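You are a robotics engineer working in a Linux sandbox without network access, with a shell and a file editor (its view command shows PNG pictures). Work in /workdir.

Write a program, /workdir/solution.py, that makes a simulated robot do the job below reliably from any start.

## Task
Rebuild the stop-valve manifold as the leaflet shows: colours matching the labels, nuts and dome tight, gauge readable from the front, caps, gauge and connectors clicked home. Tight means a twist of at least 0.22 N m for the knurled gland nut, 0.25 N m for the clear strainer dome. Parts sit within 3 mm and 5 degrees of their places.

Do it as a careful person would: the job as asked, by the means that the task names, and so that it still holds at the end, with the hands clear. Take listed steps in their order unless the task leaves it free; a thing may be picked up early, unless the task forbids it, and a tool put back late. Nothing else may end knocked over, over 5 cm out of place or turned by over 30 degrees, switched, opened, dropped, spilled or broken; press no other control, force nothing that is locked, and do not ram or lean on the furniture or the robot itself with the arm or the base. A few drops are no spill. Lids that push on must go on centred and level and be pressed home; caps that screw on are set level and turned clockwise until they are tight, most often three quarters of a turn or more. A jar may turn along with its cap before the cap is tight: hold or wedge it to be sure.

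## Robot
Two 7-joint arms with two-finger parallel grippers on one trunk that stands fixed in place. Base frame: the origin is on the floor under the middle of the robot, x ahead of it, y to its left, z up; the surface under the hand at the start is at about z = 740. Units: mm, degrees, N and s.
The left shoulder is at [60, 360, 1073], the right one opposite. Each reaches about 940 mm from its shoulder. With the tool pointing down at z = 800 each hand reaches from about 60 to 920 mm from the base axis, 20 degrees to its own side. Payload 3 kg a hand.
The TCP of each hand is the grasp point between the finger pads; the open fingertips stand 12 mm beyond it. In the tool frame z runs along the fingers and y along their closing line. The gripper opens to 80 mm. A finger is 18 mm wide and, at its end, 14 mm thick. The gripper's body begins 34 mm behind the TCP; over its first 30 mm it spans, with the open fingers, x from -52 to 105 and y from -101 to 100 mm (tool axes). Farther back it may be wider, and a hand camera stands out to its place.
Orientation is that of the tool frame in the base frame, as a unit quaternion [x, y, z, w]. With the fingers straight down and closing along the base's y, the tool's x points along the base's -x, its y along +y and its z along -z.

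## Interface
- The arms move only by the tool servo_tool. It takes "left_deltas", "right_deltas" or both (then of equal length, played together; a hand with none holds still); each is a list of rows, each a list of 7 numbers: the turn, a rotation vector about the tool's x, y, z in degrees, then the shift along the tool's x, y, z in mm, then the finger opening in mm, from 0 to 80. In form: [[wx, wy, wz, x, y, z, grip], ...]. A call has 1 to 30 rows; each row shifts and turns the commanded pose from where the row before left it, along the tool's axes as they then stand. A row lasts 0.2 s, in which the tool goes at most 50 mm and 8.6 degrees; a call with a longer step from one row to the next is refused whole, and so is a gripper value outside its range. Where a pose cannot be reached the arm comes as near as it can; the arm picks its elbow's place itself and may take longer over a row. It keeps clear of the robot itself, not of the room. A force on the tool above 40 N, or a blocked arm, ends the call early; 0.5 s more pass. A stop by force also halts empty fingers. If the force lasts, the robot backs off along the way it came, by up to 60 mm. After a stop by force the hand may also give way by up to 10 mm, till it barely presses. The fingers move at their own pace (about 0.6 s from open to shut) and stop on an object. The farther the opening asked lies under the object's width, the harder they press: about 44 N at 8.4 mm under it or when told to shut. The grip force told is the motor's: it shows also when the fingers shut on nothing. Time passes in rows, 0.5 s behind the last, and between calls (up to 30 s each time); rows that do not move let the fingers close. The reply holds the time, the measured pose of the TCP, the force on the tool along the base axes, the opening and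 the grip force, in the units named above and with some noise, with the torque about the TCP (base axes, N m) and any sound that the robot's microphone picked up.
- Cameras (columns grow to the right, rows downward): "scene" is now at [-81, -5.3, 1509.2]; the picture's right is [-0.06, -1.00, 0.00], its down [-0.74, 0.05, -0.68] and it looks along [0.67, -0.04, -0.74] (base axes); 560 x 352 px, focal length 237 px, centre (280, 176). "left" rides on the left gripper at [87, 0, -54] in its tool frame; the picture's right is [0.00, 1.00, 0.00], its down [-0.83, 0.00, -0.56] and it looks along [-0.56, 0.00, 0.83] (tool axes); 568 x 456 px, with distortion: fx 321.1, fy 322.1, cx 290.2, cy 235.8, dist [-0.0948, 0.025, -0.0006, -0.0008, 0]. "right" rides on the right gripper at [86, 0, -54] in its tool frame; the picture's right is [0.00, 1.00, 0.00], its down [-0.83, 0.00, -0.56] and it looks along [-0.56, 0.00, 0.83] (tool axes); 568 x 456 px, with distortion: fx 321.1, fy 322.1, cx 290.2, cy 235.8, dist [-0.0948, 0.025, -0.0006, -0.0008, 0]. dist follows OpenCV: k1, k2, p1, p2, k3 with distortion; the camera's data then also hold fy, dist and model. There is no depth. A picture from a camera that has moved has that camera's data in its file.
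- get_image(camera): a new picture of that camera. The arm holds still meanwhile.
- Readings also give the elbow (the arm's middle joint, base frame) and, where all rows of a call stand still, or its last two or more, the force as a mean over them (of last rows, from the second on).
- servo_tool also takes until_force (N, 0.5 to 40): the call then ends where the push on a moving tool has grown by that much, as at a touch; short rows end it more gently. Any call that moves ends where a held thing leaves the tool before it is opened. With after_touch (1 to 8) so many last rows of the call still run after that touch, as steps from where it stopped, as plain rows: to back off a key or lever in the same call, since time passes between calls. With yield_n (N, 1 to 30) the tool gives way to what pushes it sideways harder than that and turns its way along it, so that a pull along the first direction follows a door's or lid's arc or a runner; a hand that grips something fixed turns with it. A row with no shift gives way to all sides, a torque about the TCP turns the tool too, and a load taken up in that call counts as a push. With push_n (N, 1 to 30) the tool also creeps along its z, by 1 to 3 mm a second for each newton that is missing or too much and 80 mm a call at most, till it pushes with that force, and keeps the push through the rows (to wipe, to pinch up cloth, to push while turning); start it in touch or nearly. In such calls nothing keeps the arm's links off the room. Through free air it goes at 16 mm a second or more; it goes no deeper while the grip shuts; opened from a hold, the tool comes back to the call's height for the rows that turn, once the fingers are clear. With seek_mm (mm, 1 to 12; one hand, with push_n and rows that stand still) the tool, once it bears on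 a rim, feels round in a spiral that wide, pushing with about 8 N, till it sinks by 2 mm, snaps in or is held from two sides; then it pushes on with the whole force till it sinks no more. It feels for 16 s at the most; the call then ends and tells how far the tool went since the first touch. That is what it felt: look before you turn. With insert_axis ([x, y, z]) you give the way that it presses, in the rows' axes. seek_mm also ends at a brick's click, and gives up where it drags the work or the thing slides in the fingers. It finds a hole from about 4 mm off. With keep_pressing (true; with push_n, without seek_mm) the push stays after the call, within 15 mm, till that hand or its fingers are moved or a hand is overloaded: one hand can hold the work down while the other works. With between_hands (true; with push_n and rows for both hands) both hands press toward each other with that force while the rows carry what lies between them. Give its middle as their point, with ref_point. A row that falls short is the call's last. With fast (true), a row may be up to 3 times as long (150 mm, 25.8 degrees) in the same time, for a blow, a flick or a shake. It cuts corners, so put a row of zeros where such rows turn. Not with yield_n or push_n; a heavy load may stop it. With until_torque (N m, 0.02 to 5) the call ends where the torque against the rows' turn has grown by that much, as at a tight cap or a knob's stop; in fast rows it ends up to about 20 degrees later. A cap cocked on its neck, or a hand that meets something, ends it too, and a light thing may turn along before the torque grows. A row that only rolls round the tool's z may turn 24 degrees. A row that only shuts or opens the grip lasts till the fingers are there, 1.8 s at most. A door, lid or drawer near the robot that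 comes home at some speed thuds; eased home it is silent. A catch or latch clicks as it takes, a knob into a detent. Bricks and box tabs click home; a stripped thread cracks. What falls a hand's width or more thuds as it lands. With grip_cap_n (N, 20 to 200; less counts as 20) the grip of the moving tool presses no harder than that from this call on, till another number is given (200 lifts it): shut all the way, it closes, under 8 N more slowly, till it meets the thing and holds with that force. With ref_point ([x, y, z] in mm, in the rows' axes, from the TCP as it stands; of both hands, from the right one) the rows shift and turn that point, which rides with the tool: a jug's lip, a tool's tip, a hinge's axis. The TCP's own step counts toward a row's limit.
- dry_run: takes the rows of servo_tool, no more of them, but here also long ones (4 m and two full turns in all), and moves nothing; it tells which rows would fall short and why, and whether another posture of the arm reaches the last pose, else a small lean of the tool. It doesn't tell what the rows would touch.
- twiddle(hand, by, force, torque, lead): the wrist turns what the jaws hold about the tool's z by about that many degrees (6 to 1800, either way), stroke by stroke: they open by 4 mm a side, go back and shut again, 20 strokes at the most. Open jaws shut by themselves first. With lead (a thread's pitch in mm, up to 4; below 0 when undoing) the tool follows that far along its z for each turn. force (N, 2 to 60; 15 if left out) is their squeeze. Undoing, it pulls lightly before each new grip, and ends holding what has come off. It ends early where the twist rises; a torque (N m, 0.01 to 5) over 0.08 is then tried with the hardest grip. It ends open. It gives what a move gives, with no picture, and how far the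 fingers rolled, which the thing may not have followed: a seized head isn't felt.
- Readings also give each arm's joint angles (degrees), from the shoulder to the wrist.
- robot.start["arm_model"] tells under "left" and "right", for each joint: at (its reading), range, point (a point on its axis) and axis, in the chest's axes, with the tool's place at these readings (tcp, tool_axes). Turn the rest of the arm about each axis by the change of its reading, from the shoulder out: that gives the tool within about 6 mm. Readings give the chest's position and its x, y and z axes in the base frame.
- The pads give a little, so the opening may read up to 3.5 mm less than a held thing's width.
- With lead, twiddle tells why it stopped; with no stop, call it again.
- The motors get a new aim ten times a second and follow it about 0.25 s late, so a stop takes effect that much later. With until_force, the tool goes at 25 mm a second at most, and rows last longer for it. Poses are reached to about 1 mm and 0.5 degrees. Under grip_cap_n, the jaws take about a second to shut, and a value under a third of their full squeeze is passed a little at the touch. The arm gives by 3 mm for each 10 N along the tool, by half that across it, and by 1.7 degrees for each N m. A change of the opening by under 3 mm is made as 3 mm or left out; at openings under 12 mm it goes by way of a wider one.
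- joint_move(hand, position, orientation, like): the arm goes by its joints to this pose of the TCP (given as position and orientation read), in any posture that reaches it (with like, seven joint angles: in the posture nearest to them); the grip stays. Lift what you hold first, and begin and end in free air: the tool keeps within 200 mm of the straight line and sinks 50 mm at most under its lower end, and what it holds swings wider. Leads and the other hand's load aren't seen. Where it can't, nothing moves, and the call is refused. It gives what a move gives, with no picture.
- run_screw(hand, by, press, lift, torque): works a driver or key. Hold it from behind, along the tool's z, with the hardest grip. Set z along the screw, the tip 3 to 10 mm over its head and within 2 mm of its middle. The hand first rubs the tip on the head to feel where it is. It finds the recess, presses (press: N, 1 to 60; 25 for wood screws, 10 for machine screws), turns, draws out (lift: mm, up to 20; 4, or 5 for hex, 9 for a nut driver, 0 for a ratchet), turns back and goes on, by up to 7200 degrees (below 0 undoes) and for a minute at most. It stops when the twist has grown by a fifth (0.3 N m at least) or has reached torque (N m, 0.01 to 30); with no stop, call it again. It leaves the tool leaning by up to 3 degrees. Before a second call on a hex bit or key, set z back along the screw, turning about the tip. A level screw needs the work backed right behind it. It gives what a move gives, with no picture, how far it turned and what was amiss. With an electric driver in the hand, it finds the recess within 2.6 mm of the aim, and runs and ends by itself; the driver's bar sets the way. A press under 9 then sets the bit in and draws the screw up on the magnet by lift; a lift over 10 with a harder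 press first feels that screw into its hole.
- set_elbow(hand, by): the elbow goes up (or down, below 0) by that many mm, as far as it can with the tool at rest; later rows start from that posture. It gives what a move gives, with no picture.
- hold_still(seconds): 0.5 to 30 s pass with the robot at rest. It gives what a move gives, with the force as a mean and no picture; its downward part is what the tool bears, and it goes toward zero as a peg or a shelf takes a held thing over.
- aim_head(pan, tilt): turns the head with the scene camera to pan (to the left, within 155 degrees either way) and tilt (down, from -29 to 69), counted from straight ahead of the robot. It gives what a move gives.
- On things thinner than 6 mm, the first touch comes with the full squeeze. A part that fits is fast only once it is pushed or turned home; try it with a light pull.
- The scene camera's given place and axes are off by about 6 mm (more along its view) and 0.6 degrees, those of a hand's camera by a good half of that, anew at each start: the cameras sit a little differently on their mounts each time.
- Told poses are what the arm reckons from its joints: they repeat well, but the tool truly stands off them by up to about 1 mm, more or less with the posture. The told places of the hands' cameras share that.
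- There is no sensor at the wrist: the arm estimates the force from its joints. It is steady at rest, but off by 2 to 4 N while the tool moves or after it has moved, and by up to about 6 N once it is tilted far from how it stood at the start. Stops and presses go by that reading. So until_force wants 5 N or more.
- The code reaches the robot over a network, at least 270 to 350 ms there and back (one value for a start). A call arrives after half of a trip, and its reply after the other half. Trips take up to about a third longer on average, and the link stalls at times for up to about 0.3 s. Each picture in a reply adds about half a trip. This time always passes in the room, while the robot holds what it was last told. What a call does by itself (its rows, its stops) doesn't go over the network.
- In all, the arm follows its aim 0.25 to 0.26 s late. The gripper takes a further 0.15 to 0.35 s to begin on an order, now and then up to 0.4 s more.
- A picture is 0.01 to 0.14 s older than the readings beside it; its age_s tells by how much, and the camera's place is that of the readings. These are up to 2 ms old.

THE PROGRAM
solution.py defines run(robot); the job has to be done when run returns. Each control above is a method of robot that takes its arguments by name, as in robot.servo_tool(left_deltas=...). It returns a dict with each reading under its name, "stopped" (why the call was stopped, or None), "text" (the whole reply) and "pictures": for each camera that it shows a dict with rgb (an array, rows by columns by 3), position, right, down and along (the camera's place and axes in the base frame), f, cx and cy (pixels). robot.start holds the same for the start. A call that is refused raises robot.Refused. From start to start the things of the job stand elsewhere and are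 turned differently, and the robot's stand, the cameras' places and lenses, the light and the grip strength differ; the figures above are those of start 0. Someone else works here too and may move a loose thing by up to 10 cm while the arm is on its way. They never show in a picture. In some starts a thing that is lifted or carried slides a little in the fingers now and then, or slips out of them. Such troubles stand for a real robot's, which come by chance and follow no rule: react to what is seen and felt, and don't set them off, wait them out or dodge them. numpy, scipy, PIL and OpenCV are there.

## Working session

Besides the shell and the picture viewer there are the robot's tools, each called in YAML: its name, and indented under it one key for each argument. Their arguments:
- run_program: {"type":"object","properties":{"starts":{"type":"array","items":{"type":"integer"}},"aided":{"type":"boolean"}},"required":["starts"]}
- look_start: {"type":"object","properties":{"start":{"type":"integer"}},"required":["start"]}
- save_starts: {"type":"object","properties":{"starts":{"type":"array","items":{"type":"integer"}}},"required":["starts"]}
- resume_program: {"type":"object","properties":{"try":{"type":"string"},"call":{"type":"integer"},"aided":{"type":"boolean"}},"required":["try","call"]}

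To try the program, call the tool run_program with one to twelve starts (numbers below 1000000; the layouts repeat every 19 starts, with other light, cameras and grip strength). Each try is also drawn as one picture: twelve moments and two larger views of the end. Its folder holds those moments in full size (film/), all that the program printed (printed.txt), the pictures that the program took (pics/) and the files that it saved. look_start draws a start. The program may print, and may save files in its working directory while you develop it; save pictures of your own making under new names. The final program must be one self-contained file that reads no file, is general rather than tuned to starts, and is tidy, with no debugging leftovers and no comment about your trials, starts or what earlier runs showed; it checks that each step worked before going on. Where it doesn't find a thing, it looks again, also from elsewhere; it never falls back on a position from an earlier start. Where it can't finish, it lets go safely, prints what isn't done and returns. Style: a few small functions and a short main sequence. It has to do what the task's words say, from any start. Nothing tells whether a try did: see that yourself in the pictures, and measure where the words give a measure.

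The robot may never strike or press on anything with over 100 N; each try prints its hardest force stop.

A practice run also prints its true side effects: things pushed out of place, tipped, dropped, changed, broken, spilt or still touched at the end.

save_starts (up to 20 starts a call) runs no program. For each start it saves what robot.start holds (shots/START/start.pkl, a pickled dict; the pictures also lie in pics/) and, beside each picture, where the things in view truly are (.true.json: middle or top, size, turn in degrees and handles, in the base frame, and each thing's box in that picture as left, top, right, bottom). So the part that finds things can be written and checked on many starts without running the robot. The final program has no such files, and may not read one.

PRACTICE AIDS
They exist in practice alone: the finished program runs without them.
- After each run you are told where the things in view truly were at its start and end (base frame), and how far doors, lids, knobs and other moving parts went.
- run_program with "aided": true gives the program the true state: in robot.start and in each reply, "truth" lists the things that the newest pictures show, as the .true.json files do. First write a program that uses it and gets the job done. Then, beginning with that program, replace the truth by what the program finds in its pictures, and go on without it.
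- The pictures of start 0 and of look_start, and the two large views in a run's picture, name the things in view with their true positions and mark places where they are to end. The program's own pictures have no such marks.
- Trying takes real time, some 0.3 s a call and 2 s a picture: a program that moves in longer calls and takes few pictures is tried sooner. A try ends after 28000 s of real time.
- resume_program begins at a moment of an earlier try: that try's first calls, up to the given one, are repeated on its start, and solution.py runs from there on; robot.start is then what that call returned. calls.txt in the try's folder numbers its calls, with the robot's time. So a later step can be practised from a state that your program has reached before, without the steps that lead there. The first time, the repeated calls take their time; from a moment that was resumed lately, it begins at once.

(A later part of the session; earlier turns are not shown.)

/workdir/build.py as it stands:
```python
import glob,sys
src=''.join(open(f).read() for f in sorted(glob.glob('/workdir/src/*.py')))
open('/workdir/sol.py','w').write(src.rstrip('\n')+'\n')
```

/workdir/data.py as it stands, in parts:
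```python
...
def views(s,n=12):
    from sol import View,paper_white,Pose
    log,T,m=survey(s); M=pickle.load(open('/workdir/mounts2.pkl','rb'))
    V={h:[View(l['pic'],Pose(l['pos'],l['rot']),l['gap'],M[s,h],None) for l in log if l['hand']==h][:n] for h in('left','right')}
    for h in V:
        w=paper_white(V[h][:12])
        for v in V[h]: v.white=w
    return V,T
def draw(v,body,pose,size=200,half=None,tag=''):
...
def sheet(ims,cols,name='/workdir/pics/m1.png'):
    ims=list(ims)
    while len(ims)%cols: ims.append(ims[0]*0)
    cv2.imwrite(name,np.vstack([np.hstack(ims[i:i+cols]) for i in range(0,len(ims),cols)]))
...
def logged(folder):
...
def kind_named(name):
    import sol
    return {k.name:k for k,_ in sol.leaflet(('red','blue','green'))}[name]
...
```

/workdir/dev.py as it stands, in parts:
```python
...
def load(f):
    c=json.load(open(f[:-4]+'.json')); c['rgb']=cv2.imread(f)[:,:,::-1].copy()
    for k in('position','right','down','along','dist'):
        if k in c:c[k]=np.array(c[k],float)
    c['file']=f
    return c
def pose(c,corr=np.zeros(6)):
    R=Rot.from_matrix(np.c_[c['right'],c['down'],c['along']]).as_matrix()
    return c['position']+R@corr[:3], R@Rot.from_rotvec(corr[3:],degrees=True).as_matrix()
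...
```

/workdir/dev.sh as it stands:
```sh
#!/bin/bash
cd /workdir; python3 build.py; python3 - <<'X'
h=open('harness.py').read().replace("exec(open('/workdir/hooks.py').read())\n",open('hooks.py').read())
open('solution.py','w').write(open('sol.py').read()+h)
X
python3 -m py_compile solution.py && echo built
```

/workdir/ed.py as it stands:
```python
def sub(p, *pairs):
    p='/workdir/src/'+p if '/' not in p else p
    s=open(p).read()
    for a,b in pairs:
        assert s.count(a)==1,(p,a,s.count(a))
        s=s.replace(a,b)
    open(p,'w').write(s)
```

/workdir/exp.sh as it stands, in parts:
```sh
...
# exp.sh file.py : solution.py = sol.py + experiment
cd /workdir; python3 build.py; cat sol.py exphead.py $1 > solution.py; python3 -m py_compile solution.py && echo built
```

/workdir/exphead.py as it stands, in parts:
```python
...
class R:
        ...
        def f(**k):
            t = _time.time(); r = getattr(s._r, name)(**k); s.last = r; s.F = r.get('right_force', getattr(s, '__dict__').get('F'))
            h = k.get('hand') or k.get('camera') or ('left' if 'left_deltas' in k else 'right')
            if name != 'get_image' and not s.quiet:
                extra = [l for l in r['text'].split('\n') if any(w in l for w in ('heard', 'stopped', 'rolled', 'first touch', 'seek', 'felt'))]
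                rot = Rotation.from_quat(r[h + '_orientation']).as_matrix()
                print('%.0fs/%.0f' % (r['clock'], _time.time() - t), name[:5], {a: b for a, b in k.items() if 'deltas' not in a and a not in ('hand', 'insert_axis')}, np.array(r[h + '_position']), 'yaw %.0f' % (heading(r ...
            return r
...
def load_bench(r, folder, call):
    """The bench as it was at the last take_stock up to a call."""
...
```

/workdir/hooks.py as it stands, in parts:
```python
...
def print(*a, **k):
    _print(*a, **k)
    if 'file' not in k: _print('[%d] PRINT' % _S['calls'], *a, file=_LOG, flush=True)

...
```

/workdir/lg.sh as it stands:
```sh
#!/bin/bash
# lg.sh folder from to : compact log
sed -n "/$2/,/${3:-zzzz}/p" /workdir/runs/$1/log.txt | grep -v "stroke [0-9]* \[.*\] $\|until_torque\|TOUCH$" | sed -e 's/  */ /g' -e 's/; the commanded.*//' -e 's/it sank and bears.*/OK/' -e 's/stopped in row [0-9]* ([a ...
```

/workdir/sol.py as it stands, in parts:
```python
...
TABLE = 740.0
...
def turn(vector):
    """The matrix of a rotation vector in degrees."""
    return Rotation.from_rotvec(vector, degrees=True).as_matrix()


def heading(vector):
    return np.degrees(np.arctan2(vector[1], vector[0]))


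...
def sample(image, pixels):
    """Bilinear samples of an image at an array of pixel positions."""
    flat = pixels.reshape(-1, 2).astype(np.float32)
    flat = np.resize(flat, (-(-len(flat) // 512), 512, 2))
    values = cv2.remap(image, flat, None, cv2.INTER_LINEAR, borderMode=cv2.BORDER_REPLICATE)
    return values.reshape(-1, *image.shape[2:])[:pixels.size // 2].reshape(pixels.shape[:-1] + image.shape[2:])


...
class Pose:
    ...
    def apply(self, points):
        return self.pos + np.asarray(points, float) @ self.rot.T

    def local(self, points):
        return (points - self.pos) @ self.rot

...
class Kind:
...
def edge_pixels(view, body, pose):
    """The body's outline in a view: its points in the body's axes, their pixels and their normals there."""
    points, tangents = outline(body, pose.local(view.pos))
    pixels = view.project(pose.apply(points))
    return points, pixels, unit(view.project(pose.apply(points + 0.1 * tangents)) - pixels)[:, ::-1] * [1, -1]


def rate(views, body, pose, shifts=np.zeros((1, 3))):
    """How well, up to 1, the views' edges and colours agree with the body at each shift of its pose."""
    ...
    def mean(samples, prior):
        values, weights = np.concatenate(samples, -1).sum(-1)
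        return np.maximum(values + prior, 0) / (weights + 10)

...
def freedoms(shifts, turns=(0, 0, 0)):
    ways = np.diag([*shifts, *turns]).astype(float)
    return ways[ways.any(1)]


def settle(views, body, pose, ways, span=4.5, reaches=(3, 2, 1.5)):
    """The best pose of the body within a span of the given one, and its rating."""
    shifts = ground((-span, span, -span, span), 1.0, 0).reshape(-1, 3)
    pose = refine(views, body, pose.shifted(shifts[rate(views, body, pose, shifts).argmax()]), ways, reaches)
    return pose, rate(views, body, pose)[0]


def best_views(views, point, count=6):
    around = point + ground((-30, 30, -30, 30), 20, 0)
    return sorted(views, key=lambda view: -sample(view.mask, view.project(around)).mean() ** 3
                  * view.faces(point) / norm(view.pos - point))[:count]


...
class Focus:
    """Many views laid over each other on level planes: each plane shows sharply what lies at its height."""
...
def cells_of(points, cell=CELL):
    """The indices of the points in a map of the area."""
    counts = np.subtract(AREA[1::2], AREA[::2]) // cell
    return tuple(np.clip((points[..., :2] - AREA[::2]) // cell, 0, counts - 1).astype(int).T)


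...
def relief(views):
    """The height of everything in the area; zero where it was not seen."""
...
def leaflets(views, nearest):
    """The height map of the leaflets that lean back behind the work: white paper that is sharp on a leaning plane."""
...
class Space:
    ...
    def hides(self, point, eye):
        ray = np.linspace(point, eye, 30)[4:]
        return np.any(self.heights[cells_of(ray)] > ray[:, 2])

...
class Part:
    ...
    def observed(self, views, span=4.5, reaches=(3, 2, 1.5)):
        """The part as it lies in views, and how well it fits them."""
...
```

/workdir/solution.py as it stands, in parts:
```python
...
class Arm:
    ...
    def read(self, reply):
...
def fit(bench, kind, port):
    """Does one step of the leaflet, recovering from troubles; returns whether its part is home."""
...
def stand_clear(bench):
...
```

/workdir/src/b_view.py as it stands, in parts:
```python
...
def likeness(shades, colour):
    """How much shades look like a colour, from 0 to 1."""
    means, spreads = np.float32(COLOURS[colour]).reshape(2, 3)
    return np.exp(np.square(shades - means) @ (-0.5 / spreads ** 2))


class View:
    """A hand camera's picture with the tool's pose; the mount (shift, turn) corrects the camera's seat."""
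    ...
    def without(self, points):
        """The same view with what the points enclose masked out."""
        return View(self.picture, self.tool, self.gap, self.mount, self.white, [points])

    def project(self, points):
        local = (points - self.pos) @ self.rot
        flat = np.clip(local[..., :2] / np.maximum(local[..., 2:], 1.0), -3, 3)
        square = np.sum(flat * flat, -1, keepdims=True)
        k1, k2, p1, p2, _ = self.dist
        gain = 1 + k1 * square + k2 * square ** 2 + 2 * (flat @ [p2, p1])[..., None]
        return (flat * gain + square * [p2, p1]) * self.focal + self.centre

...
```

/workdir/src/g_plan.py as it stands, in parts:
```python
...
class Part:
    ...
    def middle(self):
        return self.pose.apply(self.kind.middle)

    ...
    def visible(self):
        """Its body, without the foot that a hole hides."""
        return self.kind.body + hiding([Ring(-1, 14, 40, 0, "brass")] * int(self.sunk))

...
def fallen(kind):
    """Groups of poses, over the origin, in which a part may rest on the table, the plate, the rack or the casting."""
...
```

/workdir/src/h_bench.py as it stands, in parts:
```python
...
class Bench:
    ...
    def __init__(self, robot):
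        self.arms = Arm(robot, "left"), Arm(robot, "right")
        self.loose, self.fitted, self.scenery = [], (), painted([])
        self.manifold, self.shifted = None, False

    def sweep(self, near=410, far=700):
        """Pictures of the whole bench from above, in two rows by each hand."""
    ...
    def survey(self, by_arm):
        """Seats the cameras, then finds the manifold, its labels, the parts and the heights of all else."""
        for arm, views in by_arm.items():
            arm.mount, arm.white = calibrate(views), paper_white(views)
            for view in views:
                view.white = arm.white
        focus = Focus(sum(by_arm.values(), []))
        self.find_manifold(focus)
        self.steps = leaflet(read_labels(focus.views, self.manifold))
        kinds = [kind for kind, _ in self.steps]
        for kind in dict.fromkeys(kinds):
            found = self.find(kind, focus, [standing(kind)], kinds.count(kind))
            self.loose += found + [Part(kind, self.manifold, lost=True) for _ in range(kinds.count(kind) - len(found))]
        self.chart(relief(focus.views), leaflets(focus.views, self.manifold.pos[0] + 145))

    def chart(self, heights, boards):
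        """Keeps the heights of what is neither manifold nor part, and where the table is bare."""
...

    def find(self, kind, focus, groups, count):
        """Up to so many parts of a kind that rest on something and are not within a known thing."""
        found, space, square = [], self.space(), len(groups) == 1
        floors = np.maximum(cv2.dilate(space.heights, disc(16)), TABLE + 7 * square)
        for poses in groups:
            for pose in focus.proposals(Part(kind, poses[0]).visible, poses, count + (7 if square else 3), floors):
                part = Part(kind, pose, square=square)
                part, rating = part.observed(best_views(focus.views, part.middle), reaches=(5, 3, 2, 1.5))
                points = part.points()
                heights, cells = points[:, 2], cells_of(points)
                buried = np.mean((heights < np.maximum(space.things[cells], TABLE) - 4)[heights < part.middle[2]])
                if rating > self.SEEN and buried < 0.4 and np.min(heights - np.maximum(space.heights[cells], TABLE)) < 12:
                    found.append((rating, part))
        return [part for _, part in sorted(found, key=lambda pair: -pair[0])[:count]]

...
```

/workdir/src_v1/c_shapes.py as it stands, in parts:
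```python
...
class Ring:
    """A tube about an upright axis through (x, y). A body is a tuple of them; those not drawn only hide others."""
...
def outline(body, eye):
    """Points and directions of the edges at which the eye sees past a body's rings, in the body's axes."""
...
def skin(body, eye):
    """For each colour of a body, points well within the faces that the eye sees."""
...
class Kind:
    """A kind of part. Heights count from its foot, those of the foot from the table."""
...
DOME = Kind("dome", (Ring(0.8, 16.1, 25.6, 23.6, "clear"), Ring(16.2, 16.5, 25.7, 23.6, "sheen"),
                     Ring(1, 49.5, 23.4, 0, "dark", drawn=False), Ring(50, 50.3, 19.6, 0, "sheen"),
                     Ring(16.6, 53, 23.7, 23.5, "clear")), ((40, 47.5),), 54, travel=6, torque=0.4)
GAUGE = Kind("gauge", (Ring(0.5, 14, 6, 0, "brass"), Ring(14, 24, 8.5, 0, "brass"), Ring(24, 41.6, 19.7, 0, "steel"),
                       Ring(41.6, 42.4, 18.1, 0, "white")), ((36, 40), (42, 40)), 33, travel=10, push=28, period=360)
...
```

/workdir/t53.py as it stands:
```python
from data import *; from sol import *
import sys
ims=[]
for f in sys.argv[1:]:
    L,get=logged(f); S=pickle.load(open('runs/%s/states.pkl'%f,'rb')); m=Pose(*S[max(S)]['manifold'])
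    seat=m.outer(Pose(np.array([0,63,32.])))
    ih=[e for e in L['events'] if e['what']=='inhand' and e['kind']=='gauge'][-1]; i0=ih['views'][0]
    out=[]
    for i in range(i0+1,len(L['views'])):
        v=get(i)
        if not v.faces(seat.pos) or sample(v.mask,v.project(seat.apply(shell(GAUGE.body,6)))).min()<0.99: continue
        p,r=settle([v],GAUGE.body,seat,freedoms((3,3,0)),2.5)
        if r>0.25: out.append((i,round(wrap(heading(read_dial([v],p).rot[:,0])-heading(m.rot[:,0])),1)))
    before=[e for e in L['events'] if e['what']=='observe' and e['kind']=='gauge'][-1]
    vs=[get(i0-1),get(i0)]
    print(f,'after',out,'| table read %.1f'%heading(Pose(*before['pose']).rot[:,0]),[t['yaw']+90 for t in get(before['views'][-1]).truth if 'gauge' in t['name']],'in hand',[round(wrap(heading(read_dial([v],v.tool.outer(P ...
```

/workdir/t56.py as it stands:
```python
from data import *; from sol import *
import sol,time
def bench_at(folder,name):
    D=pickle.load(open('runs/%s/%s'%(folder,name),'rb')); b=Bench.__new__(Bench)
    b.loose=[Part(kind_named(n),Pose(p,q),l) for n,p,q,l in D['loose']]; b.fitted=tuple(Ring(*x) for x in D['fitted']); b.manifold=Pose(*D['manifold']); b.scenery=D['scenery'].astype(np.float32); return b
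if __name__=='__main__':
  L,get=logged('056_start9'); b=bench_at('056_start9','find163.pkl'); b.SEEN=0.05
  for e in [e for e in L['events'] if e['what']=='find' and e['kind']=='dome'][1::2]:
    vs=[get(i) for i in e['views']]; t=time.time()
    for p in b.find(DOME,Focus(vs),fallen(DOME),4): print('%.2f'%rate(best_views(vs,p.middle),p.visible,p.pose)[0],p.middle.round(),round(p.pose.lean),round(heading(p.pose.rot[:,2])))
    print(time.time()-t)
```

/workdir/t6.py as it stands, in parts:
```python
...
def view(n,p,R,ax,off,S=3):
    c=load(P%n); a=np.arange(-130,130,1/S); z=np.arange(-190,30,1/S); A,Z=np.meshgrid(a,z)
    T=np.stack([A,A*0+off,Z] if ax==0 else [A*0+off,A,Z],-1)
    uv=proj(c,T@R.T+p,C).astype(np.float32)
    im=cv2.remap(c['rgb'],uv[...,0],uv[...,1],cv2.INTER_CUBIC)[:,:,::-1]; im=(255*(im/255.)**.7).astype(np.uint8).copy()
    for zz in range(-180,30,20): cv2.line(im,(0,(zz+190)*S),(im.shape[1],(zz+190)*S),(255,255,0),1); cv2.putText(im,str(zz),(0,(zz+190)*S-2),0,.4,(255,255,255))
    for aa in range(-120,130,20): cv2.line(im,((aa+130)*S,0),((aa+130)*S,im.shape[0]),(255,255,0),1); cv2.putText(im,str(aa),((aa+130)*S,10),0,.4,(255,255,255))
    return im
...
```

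```bash
cd /workdir && sed -n '/^COLOURS/,/^}/p' src/*.py | cut -c1-200; sed -n '/^def tones_of/,/^def shades_of/p' src/b_view.py; sed -n '/^def outline/,/^def shell/p' src/c_shapes.py; cat > t57.py <<'X'
from t56 import *
L,get=logged('056_start9')
e=[e for e in L['events'] if e['what']=='find' and e['kind']=='dome'][1]
vs=[get(i) for i in e['views']]; old=[get(i) for i in range(24)]
def parts(views,body,pose):
    E=[];C=[]
    for v in views:
        pts,px,n=edge_pixels(v,body,pose); d=np.c_[n[:,0]**2-n[:,1]**2,2*n.prod(1)]
        E.append(np.sum(sample(v.edges,px)*d,-1).mean())
        C.append([round(float(likeness(sample(v.shades,v.project(pose.apply(s))),c).mean()),2) for c,s in skin(body,pose.local(v.pos)).items()])
    return np.round(E,2),C
ims=[]
for c,yaw,lean in (([525.5,228,765.],259,92),([487,-172,765.],0,65)):
    rot=turn([0,0,yaw])@turn([0,lean,0]); p=Part(DOME,Pose(c-rot@DOME.middle,rot),square=False); bv=best_views(vs,np.array(c))
    q,r=p.observed(bv); print(r,parts(bv,DOME.body,q.pose),'old',rate(best_views(old,q.middle),DOME.body,q.pose))
    for body in ((DOME.body[0],replace(DOME.body[4],inner=0)),(replace(DOME.body[0],inner=0),replace(DOME.body[4],inner=0,top=52))):
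        print('  ',settle(bv,body,q.pose,freedoms((5,5,3),(8,8,8)))[1])
    ims+=[draw(v,DOME.body,q.pose,200) for v in bv[:3]]
sheet(ims,6)
X
python3 t57.py
```

```text
COLOURS = {
    "red": (1.02, -0.1, -1.15, 0.28, 0.14, 0.6), "blue": (-0.35, 0.59, -1.05, 0.16, 0.14, 0.6),
    "green": (-0.6, -0.52, -1.25, 0.2, 0.15, 0.6), "orange": (0.72, -0.68, -1.0, 0.1, 0.14, 0.5),
    "brass": (0.23, -0.82, -0.82, 0.1, 0.22, 0.6), "black": (0.04, 0.0, -1.47, 0.08, 0.08, 0.32),
    "steel": (0.05, -0.03, -0.95, 0.1, 0.12, 0.55), "white": (0.0, 0.0, -0.35, 0.06, 0.07, 0.45),
    "clear": (-0.2, 0.15, -0.68, 0.1, 0.08, 0.5), "sheen": (-0.2, 0.15, -0.55, 0.08, 0.07, 0.5),
    "dark": (0.1, -0.1, -2.1, 0.3, 0.3, 0.55),
}
def tones_of(balanced):
    """Brightness and two colour differences of a picture that is balanced against white paper."""
    mix = np.float32([[0.25, 0.3, 0.15], [1, -1, 0], [0.4, 0.5, -0.9]])
    return cv2.GaussianBlur(cv2.transform(balanced, mix), (0, 0), 0.8)


def edges_of(tones, mask):
    """Edge strength, up to 1, along the doubled angle of the edge's normal."""
    across, down = (cv2.Sobel(tones, -1, *order, scale=1 / 8) for order in ((1, 0), (0, 1)))
    xx, yy, xy = (np.einsum("ijk,ijk->ij", a, b) for a, b in ((across, across), (down, down), (across, down)))
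    gain = mask / (xx + yy + (0.004 + 0.025 * tones[..., 0]) ** 2)
    return cv2.merge([(xx - yy) * gain, 2 * xy * gain])


def shades_of(balanced):
def outline(body, eye):
    """Points and directions of the edges at which the eye sees past a body's rings, in the body's axes."""
    points, tangents = [], []
    for ring in (ring for ring in body if ring.drawn):
        spots, ways = [], []
        for radius, z in itertools.product({ring.outer, ring.inner} - {0}, (ring.bottom, ring.top)):
            angles = np.linspace(0, 2 * np.pi, 8 * int(2 + radius / 4), endpoint=False)
            spots.append(ring.at(angles, radius, z))
            ways.append(ring.at(angles + 0.02, radius, z) - ring.at(angles - 0.02, radius, z))
        towards = eye[:2] - (ring.x, ring.y)
        if norm(towards) > 2 * ring.outer:
            for side in (1, -1):
                angle = np.arctan2(towards[1], towards[0]) + side * np.arccos(ring.outer / norm(towards))
                spots.append(ring.at(angle, ring.outer, np.arange(ring.bottom + 1.5, ring.top - 1, 2.5)))
                ways.append(np.tile(UP, (len(spots[-1]), 1)))
        spots, ways = np.concatenate(spots), np.concatenate(ways)
        beyond = spots + 1.2 * unit(spots - eye)
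        crease = np.any([other.holds(beyond) for other in body if other.colour == ring.colour], 0)
        points.append(spots[~crease])
        tangents.append(ways[~crease])
    points, tangents = np.concatenate(points), unit(np.concatenate(tangents))
    seen = in_sight(body, points, eye)
    return points[seen], tangents[seen]


def skin(body, eye):
    """For each colour of a body, points well within the faces that the eye sees."""
    patches = {}
    angles = np.arange(12) * np.pi / 6
    for ring in (ring for ring in body if ring.drawn):
        radii = (ring.outer + ring.inner) / 2, max(ring.outer - 2, (ring.outer + ring.inner) / 2)
        points = [ring.at(angles, radius - 0.01, z) for radius in radii for z in (ring.bottom, ring.top)]
        facing = [np.full(12, abs(unit(eye)[2]) > 0.3)] * 4
        for z in np.arange(ring.bottom + 4, ring.top - 2, 6):
            points.append(ring.at(angles, ring.outer, z))
            facing.append(np.c_[np.cos(angles), np.sin(angles)] @ unit(eye)[:2] > 0.35)
        points = np.concatenate(points)[np.concatenate(facing)]
        patches.setdefault(ring.colour, []).append(points[in_sight(body, points, eye)])
    return {colour: np.concatenate(points) for colour, points in patches.items() if sum(map(len, points))}


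@cache
def shell(body, spacing):
0.20230261604285488 (array([0.08, 0.3 , 0.18, 0.34, 0.35, 0.3 ]), [[0.61], [0.62], [0.61, 0.76], [0.66], [0.58, 0.7], [0.58, 0.58]]) old [0.0144761]
   0.30573095600743116
   0.37620387092053964
0.2918065482885163 (array([0.61, 0.57, 0.56, 0.56, 0.57, 0.54]), [[0.26], [0.31], [0.24], [0.3], [0.22], [0.26]]) old [0.272455]
   0.29102451114114736
   0.23114081117229707
```

View /workdir/pics/m1.png

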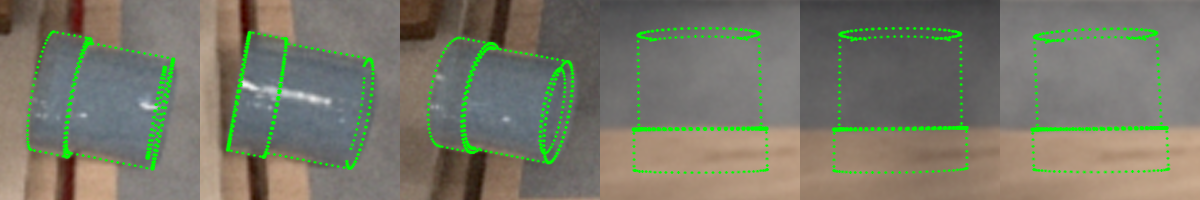

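```bash
cd /workdir && sed -n '/^class View/,/^def paper_white/p' src/b_view.py; cat src/e_room.py | sed -n '/^class Space/,$p' | head -50
```

```text
class View:
    """A hand camera's picture with the tool's pose; the mount (shift, turn) corrects the camera's seat."""

    def __init__(self, picture, tool, gap, mount, white, hidden=()):
        self.picture, self.rgb, self.tool, self.gap = picture, picture["rgb"], tool, gap
        self.white, self.hidden = white, hidden
        self.focal = np.array([picture["f"], picture["fy"]])
        self.centre = np.array([picture["cx"], picture["cy"]])
        self.dist = np.asarray(picture["dist"], float)
        self.seat(mount)

    def seat(self, mount):
        self.mount = mount
        self.pos = self.tool.apply(MOUNT_PLACE + mount[:3])
        self.rot = self.tool.rot @ MOUNT_TURN @ turn(mount[3:])

    def without(self, points):
        """The same view with what the points enclose masked out."""
        return View(self.picture, self.tool, self.gap, self.mount, self.white, [points])

    def project(self, points):
        local = (points - self.pos) @ self.rot
        flat = np.clip(local[..., :2] / np.maximum(local[..., 2:], 1.0), -3, 3)
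        square = np.sum(flat * flat, -1, keepdims=True)
        k1, k2, p1, p2, _ = self.dist
        gain = 1 + k1 * square + k2 * square ** 2 + 2 * (flat @ [p2, p1])[..., None]
        return (flat * gain + square * [p2, p1]) * self.focal + self.centre

    def faces(self, points):
        return unit(points - self.pos) @ self.rot[:, 2] > 0.6

    def bearings(self, pixels):
        """Unit rays through pixels, in the camera's axes."""
        flat = cv2.undistortPoints(((pixels - self.centre) / self.focal)[:, None], np.eye(3), self.dist)[:, 0]
        return unit(np.c_[flat, np.ones(len(flat))])

    @cached_property
    def tones(self):
        return tones_of(np.float32(self.rgb / self.white))

    @cached_property
    def edges(self):
        return edges_of(self.tones, self.mask)

    @cached_property
    def shades(self):
        return shades_of(np.float32(self.rgb / self.white))

    @cached_property
    def masked(self):
        return np.uint8(np.dstack([self.rgb * self.mask[..., None], 255 * self.mask]))

    @cached_property
    def mask(self):
        """Where the picture shows the room and not the fingers."""
        mask = np.zeros(self.rgb.shape[:2], np.float32)
        mask[3:-3, 3:-3] = 1
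        sections = [(11, 0, 14), (-6, 0, 15), (-6, 8, 15), (-23, 15, 27), (-24, 13, 28), (-36, 13, 28)]
        fingers = [self.tool.apply([(x, side * (self.gap / 2 + y), z) for z, *span in pair for y in span for x in (-10, 10)])
                   for side in (1, -1) for pair in zip(sections, sections[1:])]
        for points in (*fingers, *self.hidden):
            cv2.fillConvexPoly(mask, cv2.convexHull(self.project(points).astype(np.int32)), 0)
        return cv2.erode(mask, np.ones((5, 5)))


def match_views(views):
    """Feature matches between all pairs of views, as (view indices, view indices, rays, rays)."""
    sift = cv2.SIFT_create(1200, contrastThreshold=0.015, enable_precise_upscale=True)
    found = [sift.detectAndCompute(cv2.cvtColor(v.rgb, cv2.COLOR_RGB2GRAY), v.mask.astype(np.uint8))
             for v in views]
    rays = [v.bearings(np.array([p.pt for p in points])) for v, (points, _) in zip(views, found)]
    matches = []
    for i, j in itertools.combinations(range(len(views)), 2):
        good = [a for a, b in cv2.BFMatcher().knnMatch(found[i][1], found[j][1], k=2) if a.distance < 0.7 * b.distance]
        matches += [(i, j, rays[i][m.queryIdx], rays[j][m.trainIdx]) for m in good[:80] if len(good) > 12]
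    return [np.array(column) for column in zip(*matches)]


def pad_shift(views, mount):
    """The camera's shift on its mount, from the edges of the open finger pads in the mean picture."""
    view = views[0]
    grey = cv2.GaussianBlur(np.sqrt(np.mean([v.rgb for v in views], (0, 3)), dtype=np.float32), (0, 0), 0.7)
    lines = [((9, 49.3, -3.5), (9, 49.3, 8), (0, 1, 0)), ((6, 48.55, -5.5), (-7, 48.55, -5.5), (0, 1, 0)),
             ((-9, 48, -5.44), (-9, 43, -5.44), (0, 0, -1)), ((9, 43, 9.27), (9, 48, 9.27), (0, 0, 1))]
    lines = np.concatenate([lines, np.multiply(lines, [1, -1, 1])]) @ view.tool.rot.T
    ends = view.tool.pos + lines[:, :2]

    def pixels(shift):
        view.seat(np.r_[shift, mount[3:]])
        return view.project(np.linspace(ends[:, 0], ends[:, 1], 8))

    shift = np.zeros(3)
    for reach in (32, 14, 6, 3):
        spots = pixels(shift)
        normal = unit(spots[-1] - spots[0])[:, ::-1] * [1, -1]
        normal *= np.sign(np.sum(normal * (view.project(ends[:, 0] + lines[:, 2]) - spots[0]), 1, keepdims=True))
        steps = np.arange(-reach, reach + 0.1, 0.25)
        profile = sample(grey, spots[:, :, None] + normal[:, None] * steps[:, None]).mean(0)
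        rise = np.gradient(profile, axis=1)
        weight = np.maximum(rise - 0.6 * rise.max(1, keepdims=True), 1e-9)
        goal = spots + normal * (weight @ steps / weight.sum(1))[:, None]
        shift = least_squares(lambda s: np.sum((pixels(s) - goal) * normal, -1).ravel(), shift, loss="soft_l1").x
    return shift


def calibrate(views):
    """The mount of the camera that took the views: its turn from their parallax, its shift from the fingers."""
    first, second, rays, other_rays = match_views(views)

    def misses(mount):
        for view in views:
            view.seat(mount)
        pos, rot = np.array([v.pos for v in views]), np.array([v.rot for v in views])
        a, b = np.einsum("nij,nj->ni", rot[first], rays), np.einsum("nij,nj->ni", rot[second], other_rays)
        base = unit(pos[second] - pos[first])
        spread = np.hypot(norm(np.cross(base, a), axis=1), norm(np.cross(base, b), axis=1))
        return views[0].focal[0] * np.sum(np.cross(a, b) * base, 1) / spread

    mount = np.zeros(6)
    for scale in (2.0, 0.3):
        mount[:3] = pad_shift(views, mount)
        mount[3:] = least_squares(lambda t: misses(np.r_[mount[:3], t]), mount[3:], loss="cauchy", f_scale=scale).x
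    mount[:3] = pad_shift(views, mount)
    for view in views:
        view.seat(mount)
    return mount


def paper_white(views):
class Space:
    """Tells how near points come to the measured things and to the scenery, whose heights tend to read high."""
    COSTS = {14: 0, 8: 0.5, 4: 1.5, 2: 4, 0: 7}

    def __init__(self, things, scenery):
        self.things, self.heights = things, np.maximum(things, scenery)
        self.solid, self.core = cv2.dilate(things, disc(2)), cv2.erode(scenery, disc(2))
        self.maps = {margin: cv2.dilate(self.heights, disc(margin)) + margin for margin in self.COSTS}

    def overlap(self, points, floor=TABLE):
        """How far the points have to rise to be just clear of the measured things and a floor."""
        return np.max(np.maximum(self.solid[cells_of(points)], floor) + 1.5 - points[:, 2])

    def crowding(self, points):
        """Zero with room to spare, more with less, infinite in touch."""
        if self.overlap(points) > 0:
            return np.inf
        cells, heights = cells_of(points), points[:, 2]
        for margin, cost in self.COSTS.items():
            depth = np.max(self.maps[margin][cells] - heights)
            if depth < 0:
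                return cost
        if depth > 15:
            depth = 6 + max(0, np.max(self.core[cells] - heights))
        return 8 + depth if depth < 21 else np.inf

    def hides(self, point, eye):
        ray = np.linspace(point, eye, 30)[4:]
        return np.any(self.heights[cells_of(ray)] > ray[:, 2])

    def shortfall(self, points):
        """How far the points have to rise to have room to spare, also over a part that stands where none is known."""
        return np.max(np.maximum(self.maps[14][cells_of(points)], TABLE + 66) - points[:, 2])
```

```bash
cd /workdir && python3 - <<'X'
from ed import sub
sub('b_view.py',
('''    def without(self, points):
        """The same view with what the points enclose masked out."""
        return View(self.picture, self.tool, self.gap, self.mount, self.white, [points])
''','''    def without(self, *clouds):
        """The same view afresh, with what the clouds of points enclose masked out."""
        return View(self.picture, self.tool, self.gap, self.mount, self.white, clouds)
'''))
sub('c_shapes.py',
('''GAUGE = Kind(''','''LYING_DOME = Ring(0.8, 16.1, 25.6, 0, "clear"), Ring(16.6, 52, 23.7, 0, "clear")
GAUGE = Kind('''))
sub('g_plan.py',
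('''        """Its body, without the foot that a hole hides."""
''','''        """Its body, without the foot that a hole hides; of the clear dome on its side, just the outline."""
        if self.kind == DOME and abs(self.pose.lean - 90) < 50:
            return LYING_DOME
'''))
sub('h_bench.py',
('''        self.manifold, self.shifted = None, False
''','''        self.manifold, self.shifted = None, False
        self.first_views, self.first_parts = [], []
'''),
('''        self.chart(relief(focus.views), leaflets(focus.views, self.manifold.pos[0] + 145))
''','''        self.chart(relief(focus.views), leaflets(focus.views, self.manifold.pos[0] + 145))
        self.first_views, self.first_parts = [view.without() for view in focus.views], [*map(replace, self.loose)]
'''),
('''    def find(self, kind, focus, groups, count):
        """Up to so many parts of a kind that rest on something and are not within a known thing."""
        found, space, square = [], self.space(), len(groups) == 1
''','''    def supported(self, part, space):
        """Whether a find rests on something and is not within a known thing."""
        points = part.points()
        heights, cells = points[:, 2], cells_of(points)
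        buried = np.mean((heights < np.maximum(space.things[cells], TABLE) - 4)[heights < part.middle[2]])
        return buried < 0.4 and np.min(heights - np.maximum(space.heights[cells], TABLE)) < 12

    def foreign(self, part, rating):
        """Whether a find is something else: the survey showed it as well, with all parts of its kind elsewhere."""
        away = [not other.lost and norm(other.middle - part.middle) > 30
                for other in self.first_parts if other.kind == part.kind]
        return away and all(away) and rate(best_views(self.first_views, part.middle), part.visible, part.pose) > rating / 2

    def find(self, kind, focus, groups, count):
        """Up to so many parts of a kind, the best seen first; each group of poses is tried by itself."""
        found, space, square = [], self.space(), len(groups) == 1
'''),
('''                points = part.points()
                heights, cells = points[:, 2], cells_of(points)
                buried = np.mean((heights < np.maximum(space.things[cells], TABLE) - 4)[heights < part.middle[2]])
                if rating > self.SEEN and buried < 0.4 and np.min(heights - np.maximum(space.heights[cells], TABLE)) < 12:
''','''                if rating > self.SEEN and self.supported(part, space) and not self.foreign(part, rating):
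'''))
X
python3 build.py; cat > t58.py <<'X'
from t56 import *
L,get=logged('056_start9'); b=bench_at('056_start9','find163.pkl'); b.SEEN=0.1
S=pickle.load(open('runs/056_start9/states.pkl','rb')); b.first_parts=[Part(kind_named(n),Pose(p,q),l) for n,p,q,l,_,_ in S[min(S)]['loose']]; b.first_views=[get(i) for i in range(24)]
for e in [e for e in L['events'] if e['what']=='find' and e['kind']=='dome'][1::2]:
    vs=[get(i) for i in e['views']]; t=time.time()
    for p in b.find(DOME,Focus(vs),fallen(DOME),4): print('%.2f'%rate(best_views(vs,p.middle),p.visible,p.pose)[0],p.middle.round(),round(p.pose.lean),round(heading(p.pose.rot[:,2])))
    print(time.time()-t)
X
python3 t58.py
```

```text
0.12 [527. 245. 766.] 93 -96
0.12 [538. 220. 765.] 104 -11
0.11 [511. 225. 766.] 94 178
31.187288522720337
0.16 [541. 238. 764.] 108 5
0.13 [528. 247. 766.] 96 -94
0.12 [541. 229. 764.] 109 -17
0.11 [510. 225. 766.] 95 -174
29.98411536216736
0.16 [541. 238. 764.] 109 5
0.13 [527. 245. 766.] 92 -96
0.12 [539. 221. 765.] 102 -11
0.12 [510. 225. 766.] 96 -177
29.98063898086548
```

```bash
cd /workdir && python3 - <<'X'
from ed import sub
sub('h_bench.py',
('''                part, rating = part.observed(best_views(focus.views, part.middle), reaches=(5, 3, 2, 1.5))
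''','''                part, rating = part.observed(best_views(focus.views, part.middle), span, (5, 3, 2, 1.5))
'''),
('''        floors = np.maximum(cv2.dilate(space.heights''','''        span = 20.5 if kind.tall and not square else 4.5
        floors = np.maximum(cv2.dilate(space.heights'''))
X
python3 build.py; python3 t58.py
```

```text
0.37 [525. 229. 766.] 94 -101
0.15 [510. 221. 765.] 100 178
0.13 [539. 219. 765.] 102 -9
0.11 [536. 220. 765.] 99 -15
44.821516036987305
0.38 [525. 229. 766.] 93 -101
0.15 [510. 221. 765.] 100 177
0.15 [510. 221. 765.] 100 177
0.13 [539. 219. 765.] 101 -9
43.91034936904907
0.37 [525. 228. 766.] 94 -101
0.15 [510. 221. 765.] 100 177
0.15 [510. 221. 765.] 100 177
0.14 [540. 221. 765.] 98 4
42.277496099472046
```

```bash
cd /workdir && python3 - <<'X'
s=open('exphead.py').read()
s=s.replace("    return b\n","""    b.first_parts = [Part(kinds[n], Pose(p, q), l) for n, p, q, l, _, _ in S[min(S)]['loose']]
    import glob as _g
    L = _pk.load(open('/workdir/runs/%s/views.pkl' % folder, 'rb'))['views'][:24]; A = {a.hand: a for a in b.arms}
    fs = [f for f in sorted(_g.glob('/workdir/runs/%s/pics/*.png' % folder), key=lambda f: int(f.split('/')[-1].split('_')[0])) if not f.split('/')[-1].startswith('000')]
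    b.first_views = [View(dict(l['pic'], rgb=cv2.imread(f)[:, :, ::-1].copy()), Pose(*l['tool']), l['gap'], A[l['hand']].mount, A[l['hand']].white) for l, f in zip(L, fs)]
    return b
""")
open('exphead.py','w').write(s)
X
cat > cont.sh <<'X'
#!/bin/bash
# cont.sh folder call [steps] : dev build that goes on from a logged state
cd /workdir; ./dev.sh >/dev/null; cat exphead.py >> solution.py
cat >> solution.py <<Y
def _run(robot):
    b=load_bench(robot,'$1',$2); _S['tag']='x'
    for kind,port in b.steps[b.step:][:${3:-99}]:
        if not fit(b,kind,port): print('Not done',kind.name)
    stand_clear(b)
Y
python3 -m py_compile solution.py && echo built
X
chmod +x cont.sh; ./cont.sh 056_start9 537 1
```

```text
built
```

resume_program:
  try: "056_start9"
  call: 537
  aided: true

```text
start 9: the program ran to its end; ended at 1486 s after 154 calls; force stops 0; side effects: none; picture: runs/057_start9/film.png
truly, at the start (base frame, mm): red valve cartridge middle [412.0, 51.0, 767.0], turned -151.0 degrees; black handwheel middle [395.0, -253.0, 746.0], turned 142.0 degrees; blue valve cartridge middle [803.0, -162.0, 767.0], turned -177.0 degrees; black handwheel middle [622.0, -336.0, 746.0], turned 91.0 degrees; green valve cartridge middle [472.0, 102.0, 767.0], turned -99.0 degrees; black handwheel middle [704.0, -297.0, 746.0], turned -25.0 degrees; orange sealing ring middle [792.0, -352.0, 744.0], turned -98.0 degrees; gauze strainer middle [880.0, 209.0, 768.0], turned 114.0 degrees; knurled gland nut middle [475.0, 177.0, 747.0], turned -44.0 degrees; red index cap middle [473.0, -54.0, 747.0], turned -111.0 degrees; white hose connector middle [748.0, -52.0, 771.0], turned -90.0 degrees; knurled gland nut middle [574.0, 172.0, 747.0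], turned -97.0 degrees; blue index cap middle [511.0, -170.0, 747.0], turned -79.0 degrees; white hose connector middle [748.0, -102.0, 771.0], turned -90.0 degrees; knurled gland nut middle [652.0, 165.0, 747.0], turned -107.0 degrees; green index cap middle [475.0, -124.0, 747.0], turned -101.0 degrees
truly, at the end (base frame, mm): black handwheel middle [650.0, -61.0, 826.0], turned -180.0 degrees; black handwheel middle [649.0, -194.0, 826.0], turned 90.0 degrees; black handwheel middle [649.0, -127.0, 826.0], turned 1.0 degrees; orange sealing ring middle [649.0, 68.0, 790.0], turned -68.0 degrees; gauze strainer middle [649.0, 68.0, 814.0], turned 150.0 degrees; knurled gland nut middle [649.0, -127.0, 803.0], turned -130.0 degrees; red index cap middle [649.0, -61.0, 839.0], turned -96.0 degrees; white hose connector middle [748.0, -52.0, 771.0], turned -90.0 degrees; knurled gland nut middle [649.0, -61.0, 803.0], turned -95.0 degrees; blue index cap middle [649.0, -127.0, 839.0], turned -110.0 degrees; white hose connector middle [748.0, -102.0, 771.0], turned -90.0 degrees; knurled gland nut middle [650.0, -193.0, 803.0], turned -72.0 degrees; green index cap middle [650.0, -194.0, 839.0], turned -53.0 degrees; white hose connector middle [748.0, -152.0, 771.0], turned -90.0 degrees; clear strainer dome middle [649.0, 69.0, 821.0], turned -73.0 degrees; pressure gauge middle [748.0, -217.0, 768.0], turned -90.0 degrees
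calls 154 clock 1486.0 real 234
```

```bash
cd /workdir && ./lg.sh 057_start9 "SEARCH" | cut -c1-170; ./lg.sh 056_start9 "PLAN gauge" "PLAN conn" | cut -c1-170; python3 t53.py 056_start9 056_start10 056_start12 056_start14 056_start15 056_start16 | sed 's/np.float64//g' | cut -c1-200
```

```text
[0] SEARCH dome [736.31 180.03 860. ]
[15] cands 0.10 [705. 213. 766.] L87; 0.10 [797. 213. 766.] L87; 0.08 [749. 213. 766.] L88; 0.08 [749. 213. 766.] L88; 0.07 [746. 118. 767.] L175;
[17] untwist [-148.0, 54.1, 127.0, 147.6, -41.5, 76.4, 6.0] [-29.8, -31.5, 0.4, 151.2, 0.1, 60.3, -29.7]
[72] cands 0.37 [525. 229. 766.] L94; 0.15 [510. 222. 765.] L100; 0.12 [536. 219. 765.] L103; 0.11 [511. 219. 767.] L85; 0.11 [1089. -391. 787.] L90;
[86] cands 0.29 [526. 227. 766.] L94; 0.15 [514. 219. 766.] L92; 0.15 [514. 219. 766.] L92; 0.14 [514. 220. 766.] L88; 0.14 [514. 220. 766.] L88;
[86] FOUND [525.78 227.45 765.83] lean 94 #33
[86] truth []
[86] PLAN dome (0, 130) [530.33 253.5 767.52] lean 94 left yaw -100 tilt -55 h 40 c16 STAGE t=1324 cpu 2s J3 [33, 31]
[91] seen #34 [530.19 252.97 767.12] lean 93 spin 87 rate 0.28 last 0.28 
[93] seen #35 [530.28 253.02 767.17] lean 93 spin 86 rate 0.32 last 0.34 
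[95] seen #36 [530.34 253.1 767.16] lean 93 spin 89 rate 0.36 last 0.40 
[96] held [25.09 -0.06 34.49] [-37.8 0.08] gap 46.1
[102] SET DOWN [449.8 -49.52 766.5 ] lean 0 lost False [ 450.6 -48. 838.4 -120.17 37.99 -0.24]
[102] PLAN dome (0, 130) [449.8 -49.52 740. ] lean 0 right yaw 45 tilt 0 h 40 c1 t=1371 cpu 1s J3 [58, 31]
[107] seen #37 [448.47 -50.7 740. ] lean 0 spin -121 rate 0.33 last 0.33 
[109] seen #38 [448.25 -50.89 740. ] lean 0 spin -121 rate 0.35 last 0.35 
[111] seen #39 [448.37 -50.9 740. ] lean 0 spin -121 rate 0.36 last 0.36 
[112] held [ 0.28 0. 43.4 ] [-0.06 0. ] gap 46.4
[117] inhand #41 r 0.33 
[117] port [649.36 66.87 741.05] moved [-1.31 -1.52 1.38] yaw 0.08 rate 0.53
[120] sink 6 short 4.6 side [0.64 0.71] yaw 30 tilt 0.1
[146] stroke 134 [648.9 68.1 838.1] STOP
[151] stroke 2 [649.7 67.9 839.8] STOP
[154] PRINT calls 154 clock 1486.0 real 234
[742] PLAN gauge (0, 63) [ 747.9 -216.9 746.1] lean 0 right yaw -45 tilt 5 h 36 c11 t=1518 cpu 4s J3 [21, 56]
[743] untwist [-96.8, -62.1, 55.9, 147.2, 47.7, 82.7, -69.7] [-29.9, -31.7, 0.6, 151.3, 0.3, 60.2, -29.4]
[746] seen #221 [ 748.3 -217. 746.1] lean 0 spin 0 rate 0.50 last 0.50 
[748] seen #222 [ 747.6 -216.7 747.6] lean 0 spin 0 rate 0.55 last 0.51 
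[750] seen #223 [ 747.6 -216.8 747.6] lean 0 spin 0 rate 0.56 last 0.45 
[751] held [ 4.1 0. 44.6] [-4.8 0. ] gap 38.9
[757] inhand #225 r 0.17 SLID [ 0.3 -0. 1. ] [ 0.1 -0. ] spin 7 r 0.33
[757] port [650.4 1.3 739.9] moved [-0.2 -0.1 0.2] yaw -0.11 rate 0.50
[760] sink 6 short 3.0 side [0.2 0. ] yaw -52 tilt 4.7
[761] inhand #226 r 0.32 SLID [ 0. -0. 0.] [ 0. -0.] spin 1 r 0.32
[763] sink 28 short 1.6 side [-0.4 0.5] yaw -52 tilt 5.0
[765] PLAN connector (-58, 0) [747.3 -51.6 748.2] lean 0 right yaw -15 tilt 0 h 41 c3 t=1594 cpu 2s J3 [21, 17]
056_start9 after [(230, (-1.0)), (231, (-1.0)), (237, (-1.0))] | table read 0.0 [] in hand [(0.0), (0.5)] man -0.1
056_start10 after [(123, (-1.0)), (124, (-1.0)), (133, (-1.0))] | table read 0.0 [] in hand [(0.0), (0.0)] man 0.0
056_start12 after [(124, (-0.5)), (125, (-0.5)), (129, (0.0))] | table read 0.0 [] in hand [(0.0), (0.0)] man 0.2
056_start14 after [(119, (0.5))] | table read 0.0 [] in hand [(0.0), (0.0)] man 0.2
056_start15 after [(132, (-0.5))] | table read 0.0 [] in hand [(0.0), (0.0)] man -0.3
056_start16 after [(116, (0.0)), (117, (0.0))] | table read -0.0 [] in hand [(0.0), (-0.5)] man -0.4
```

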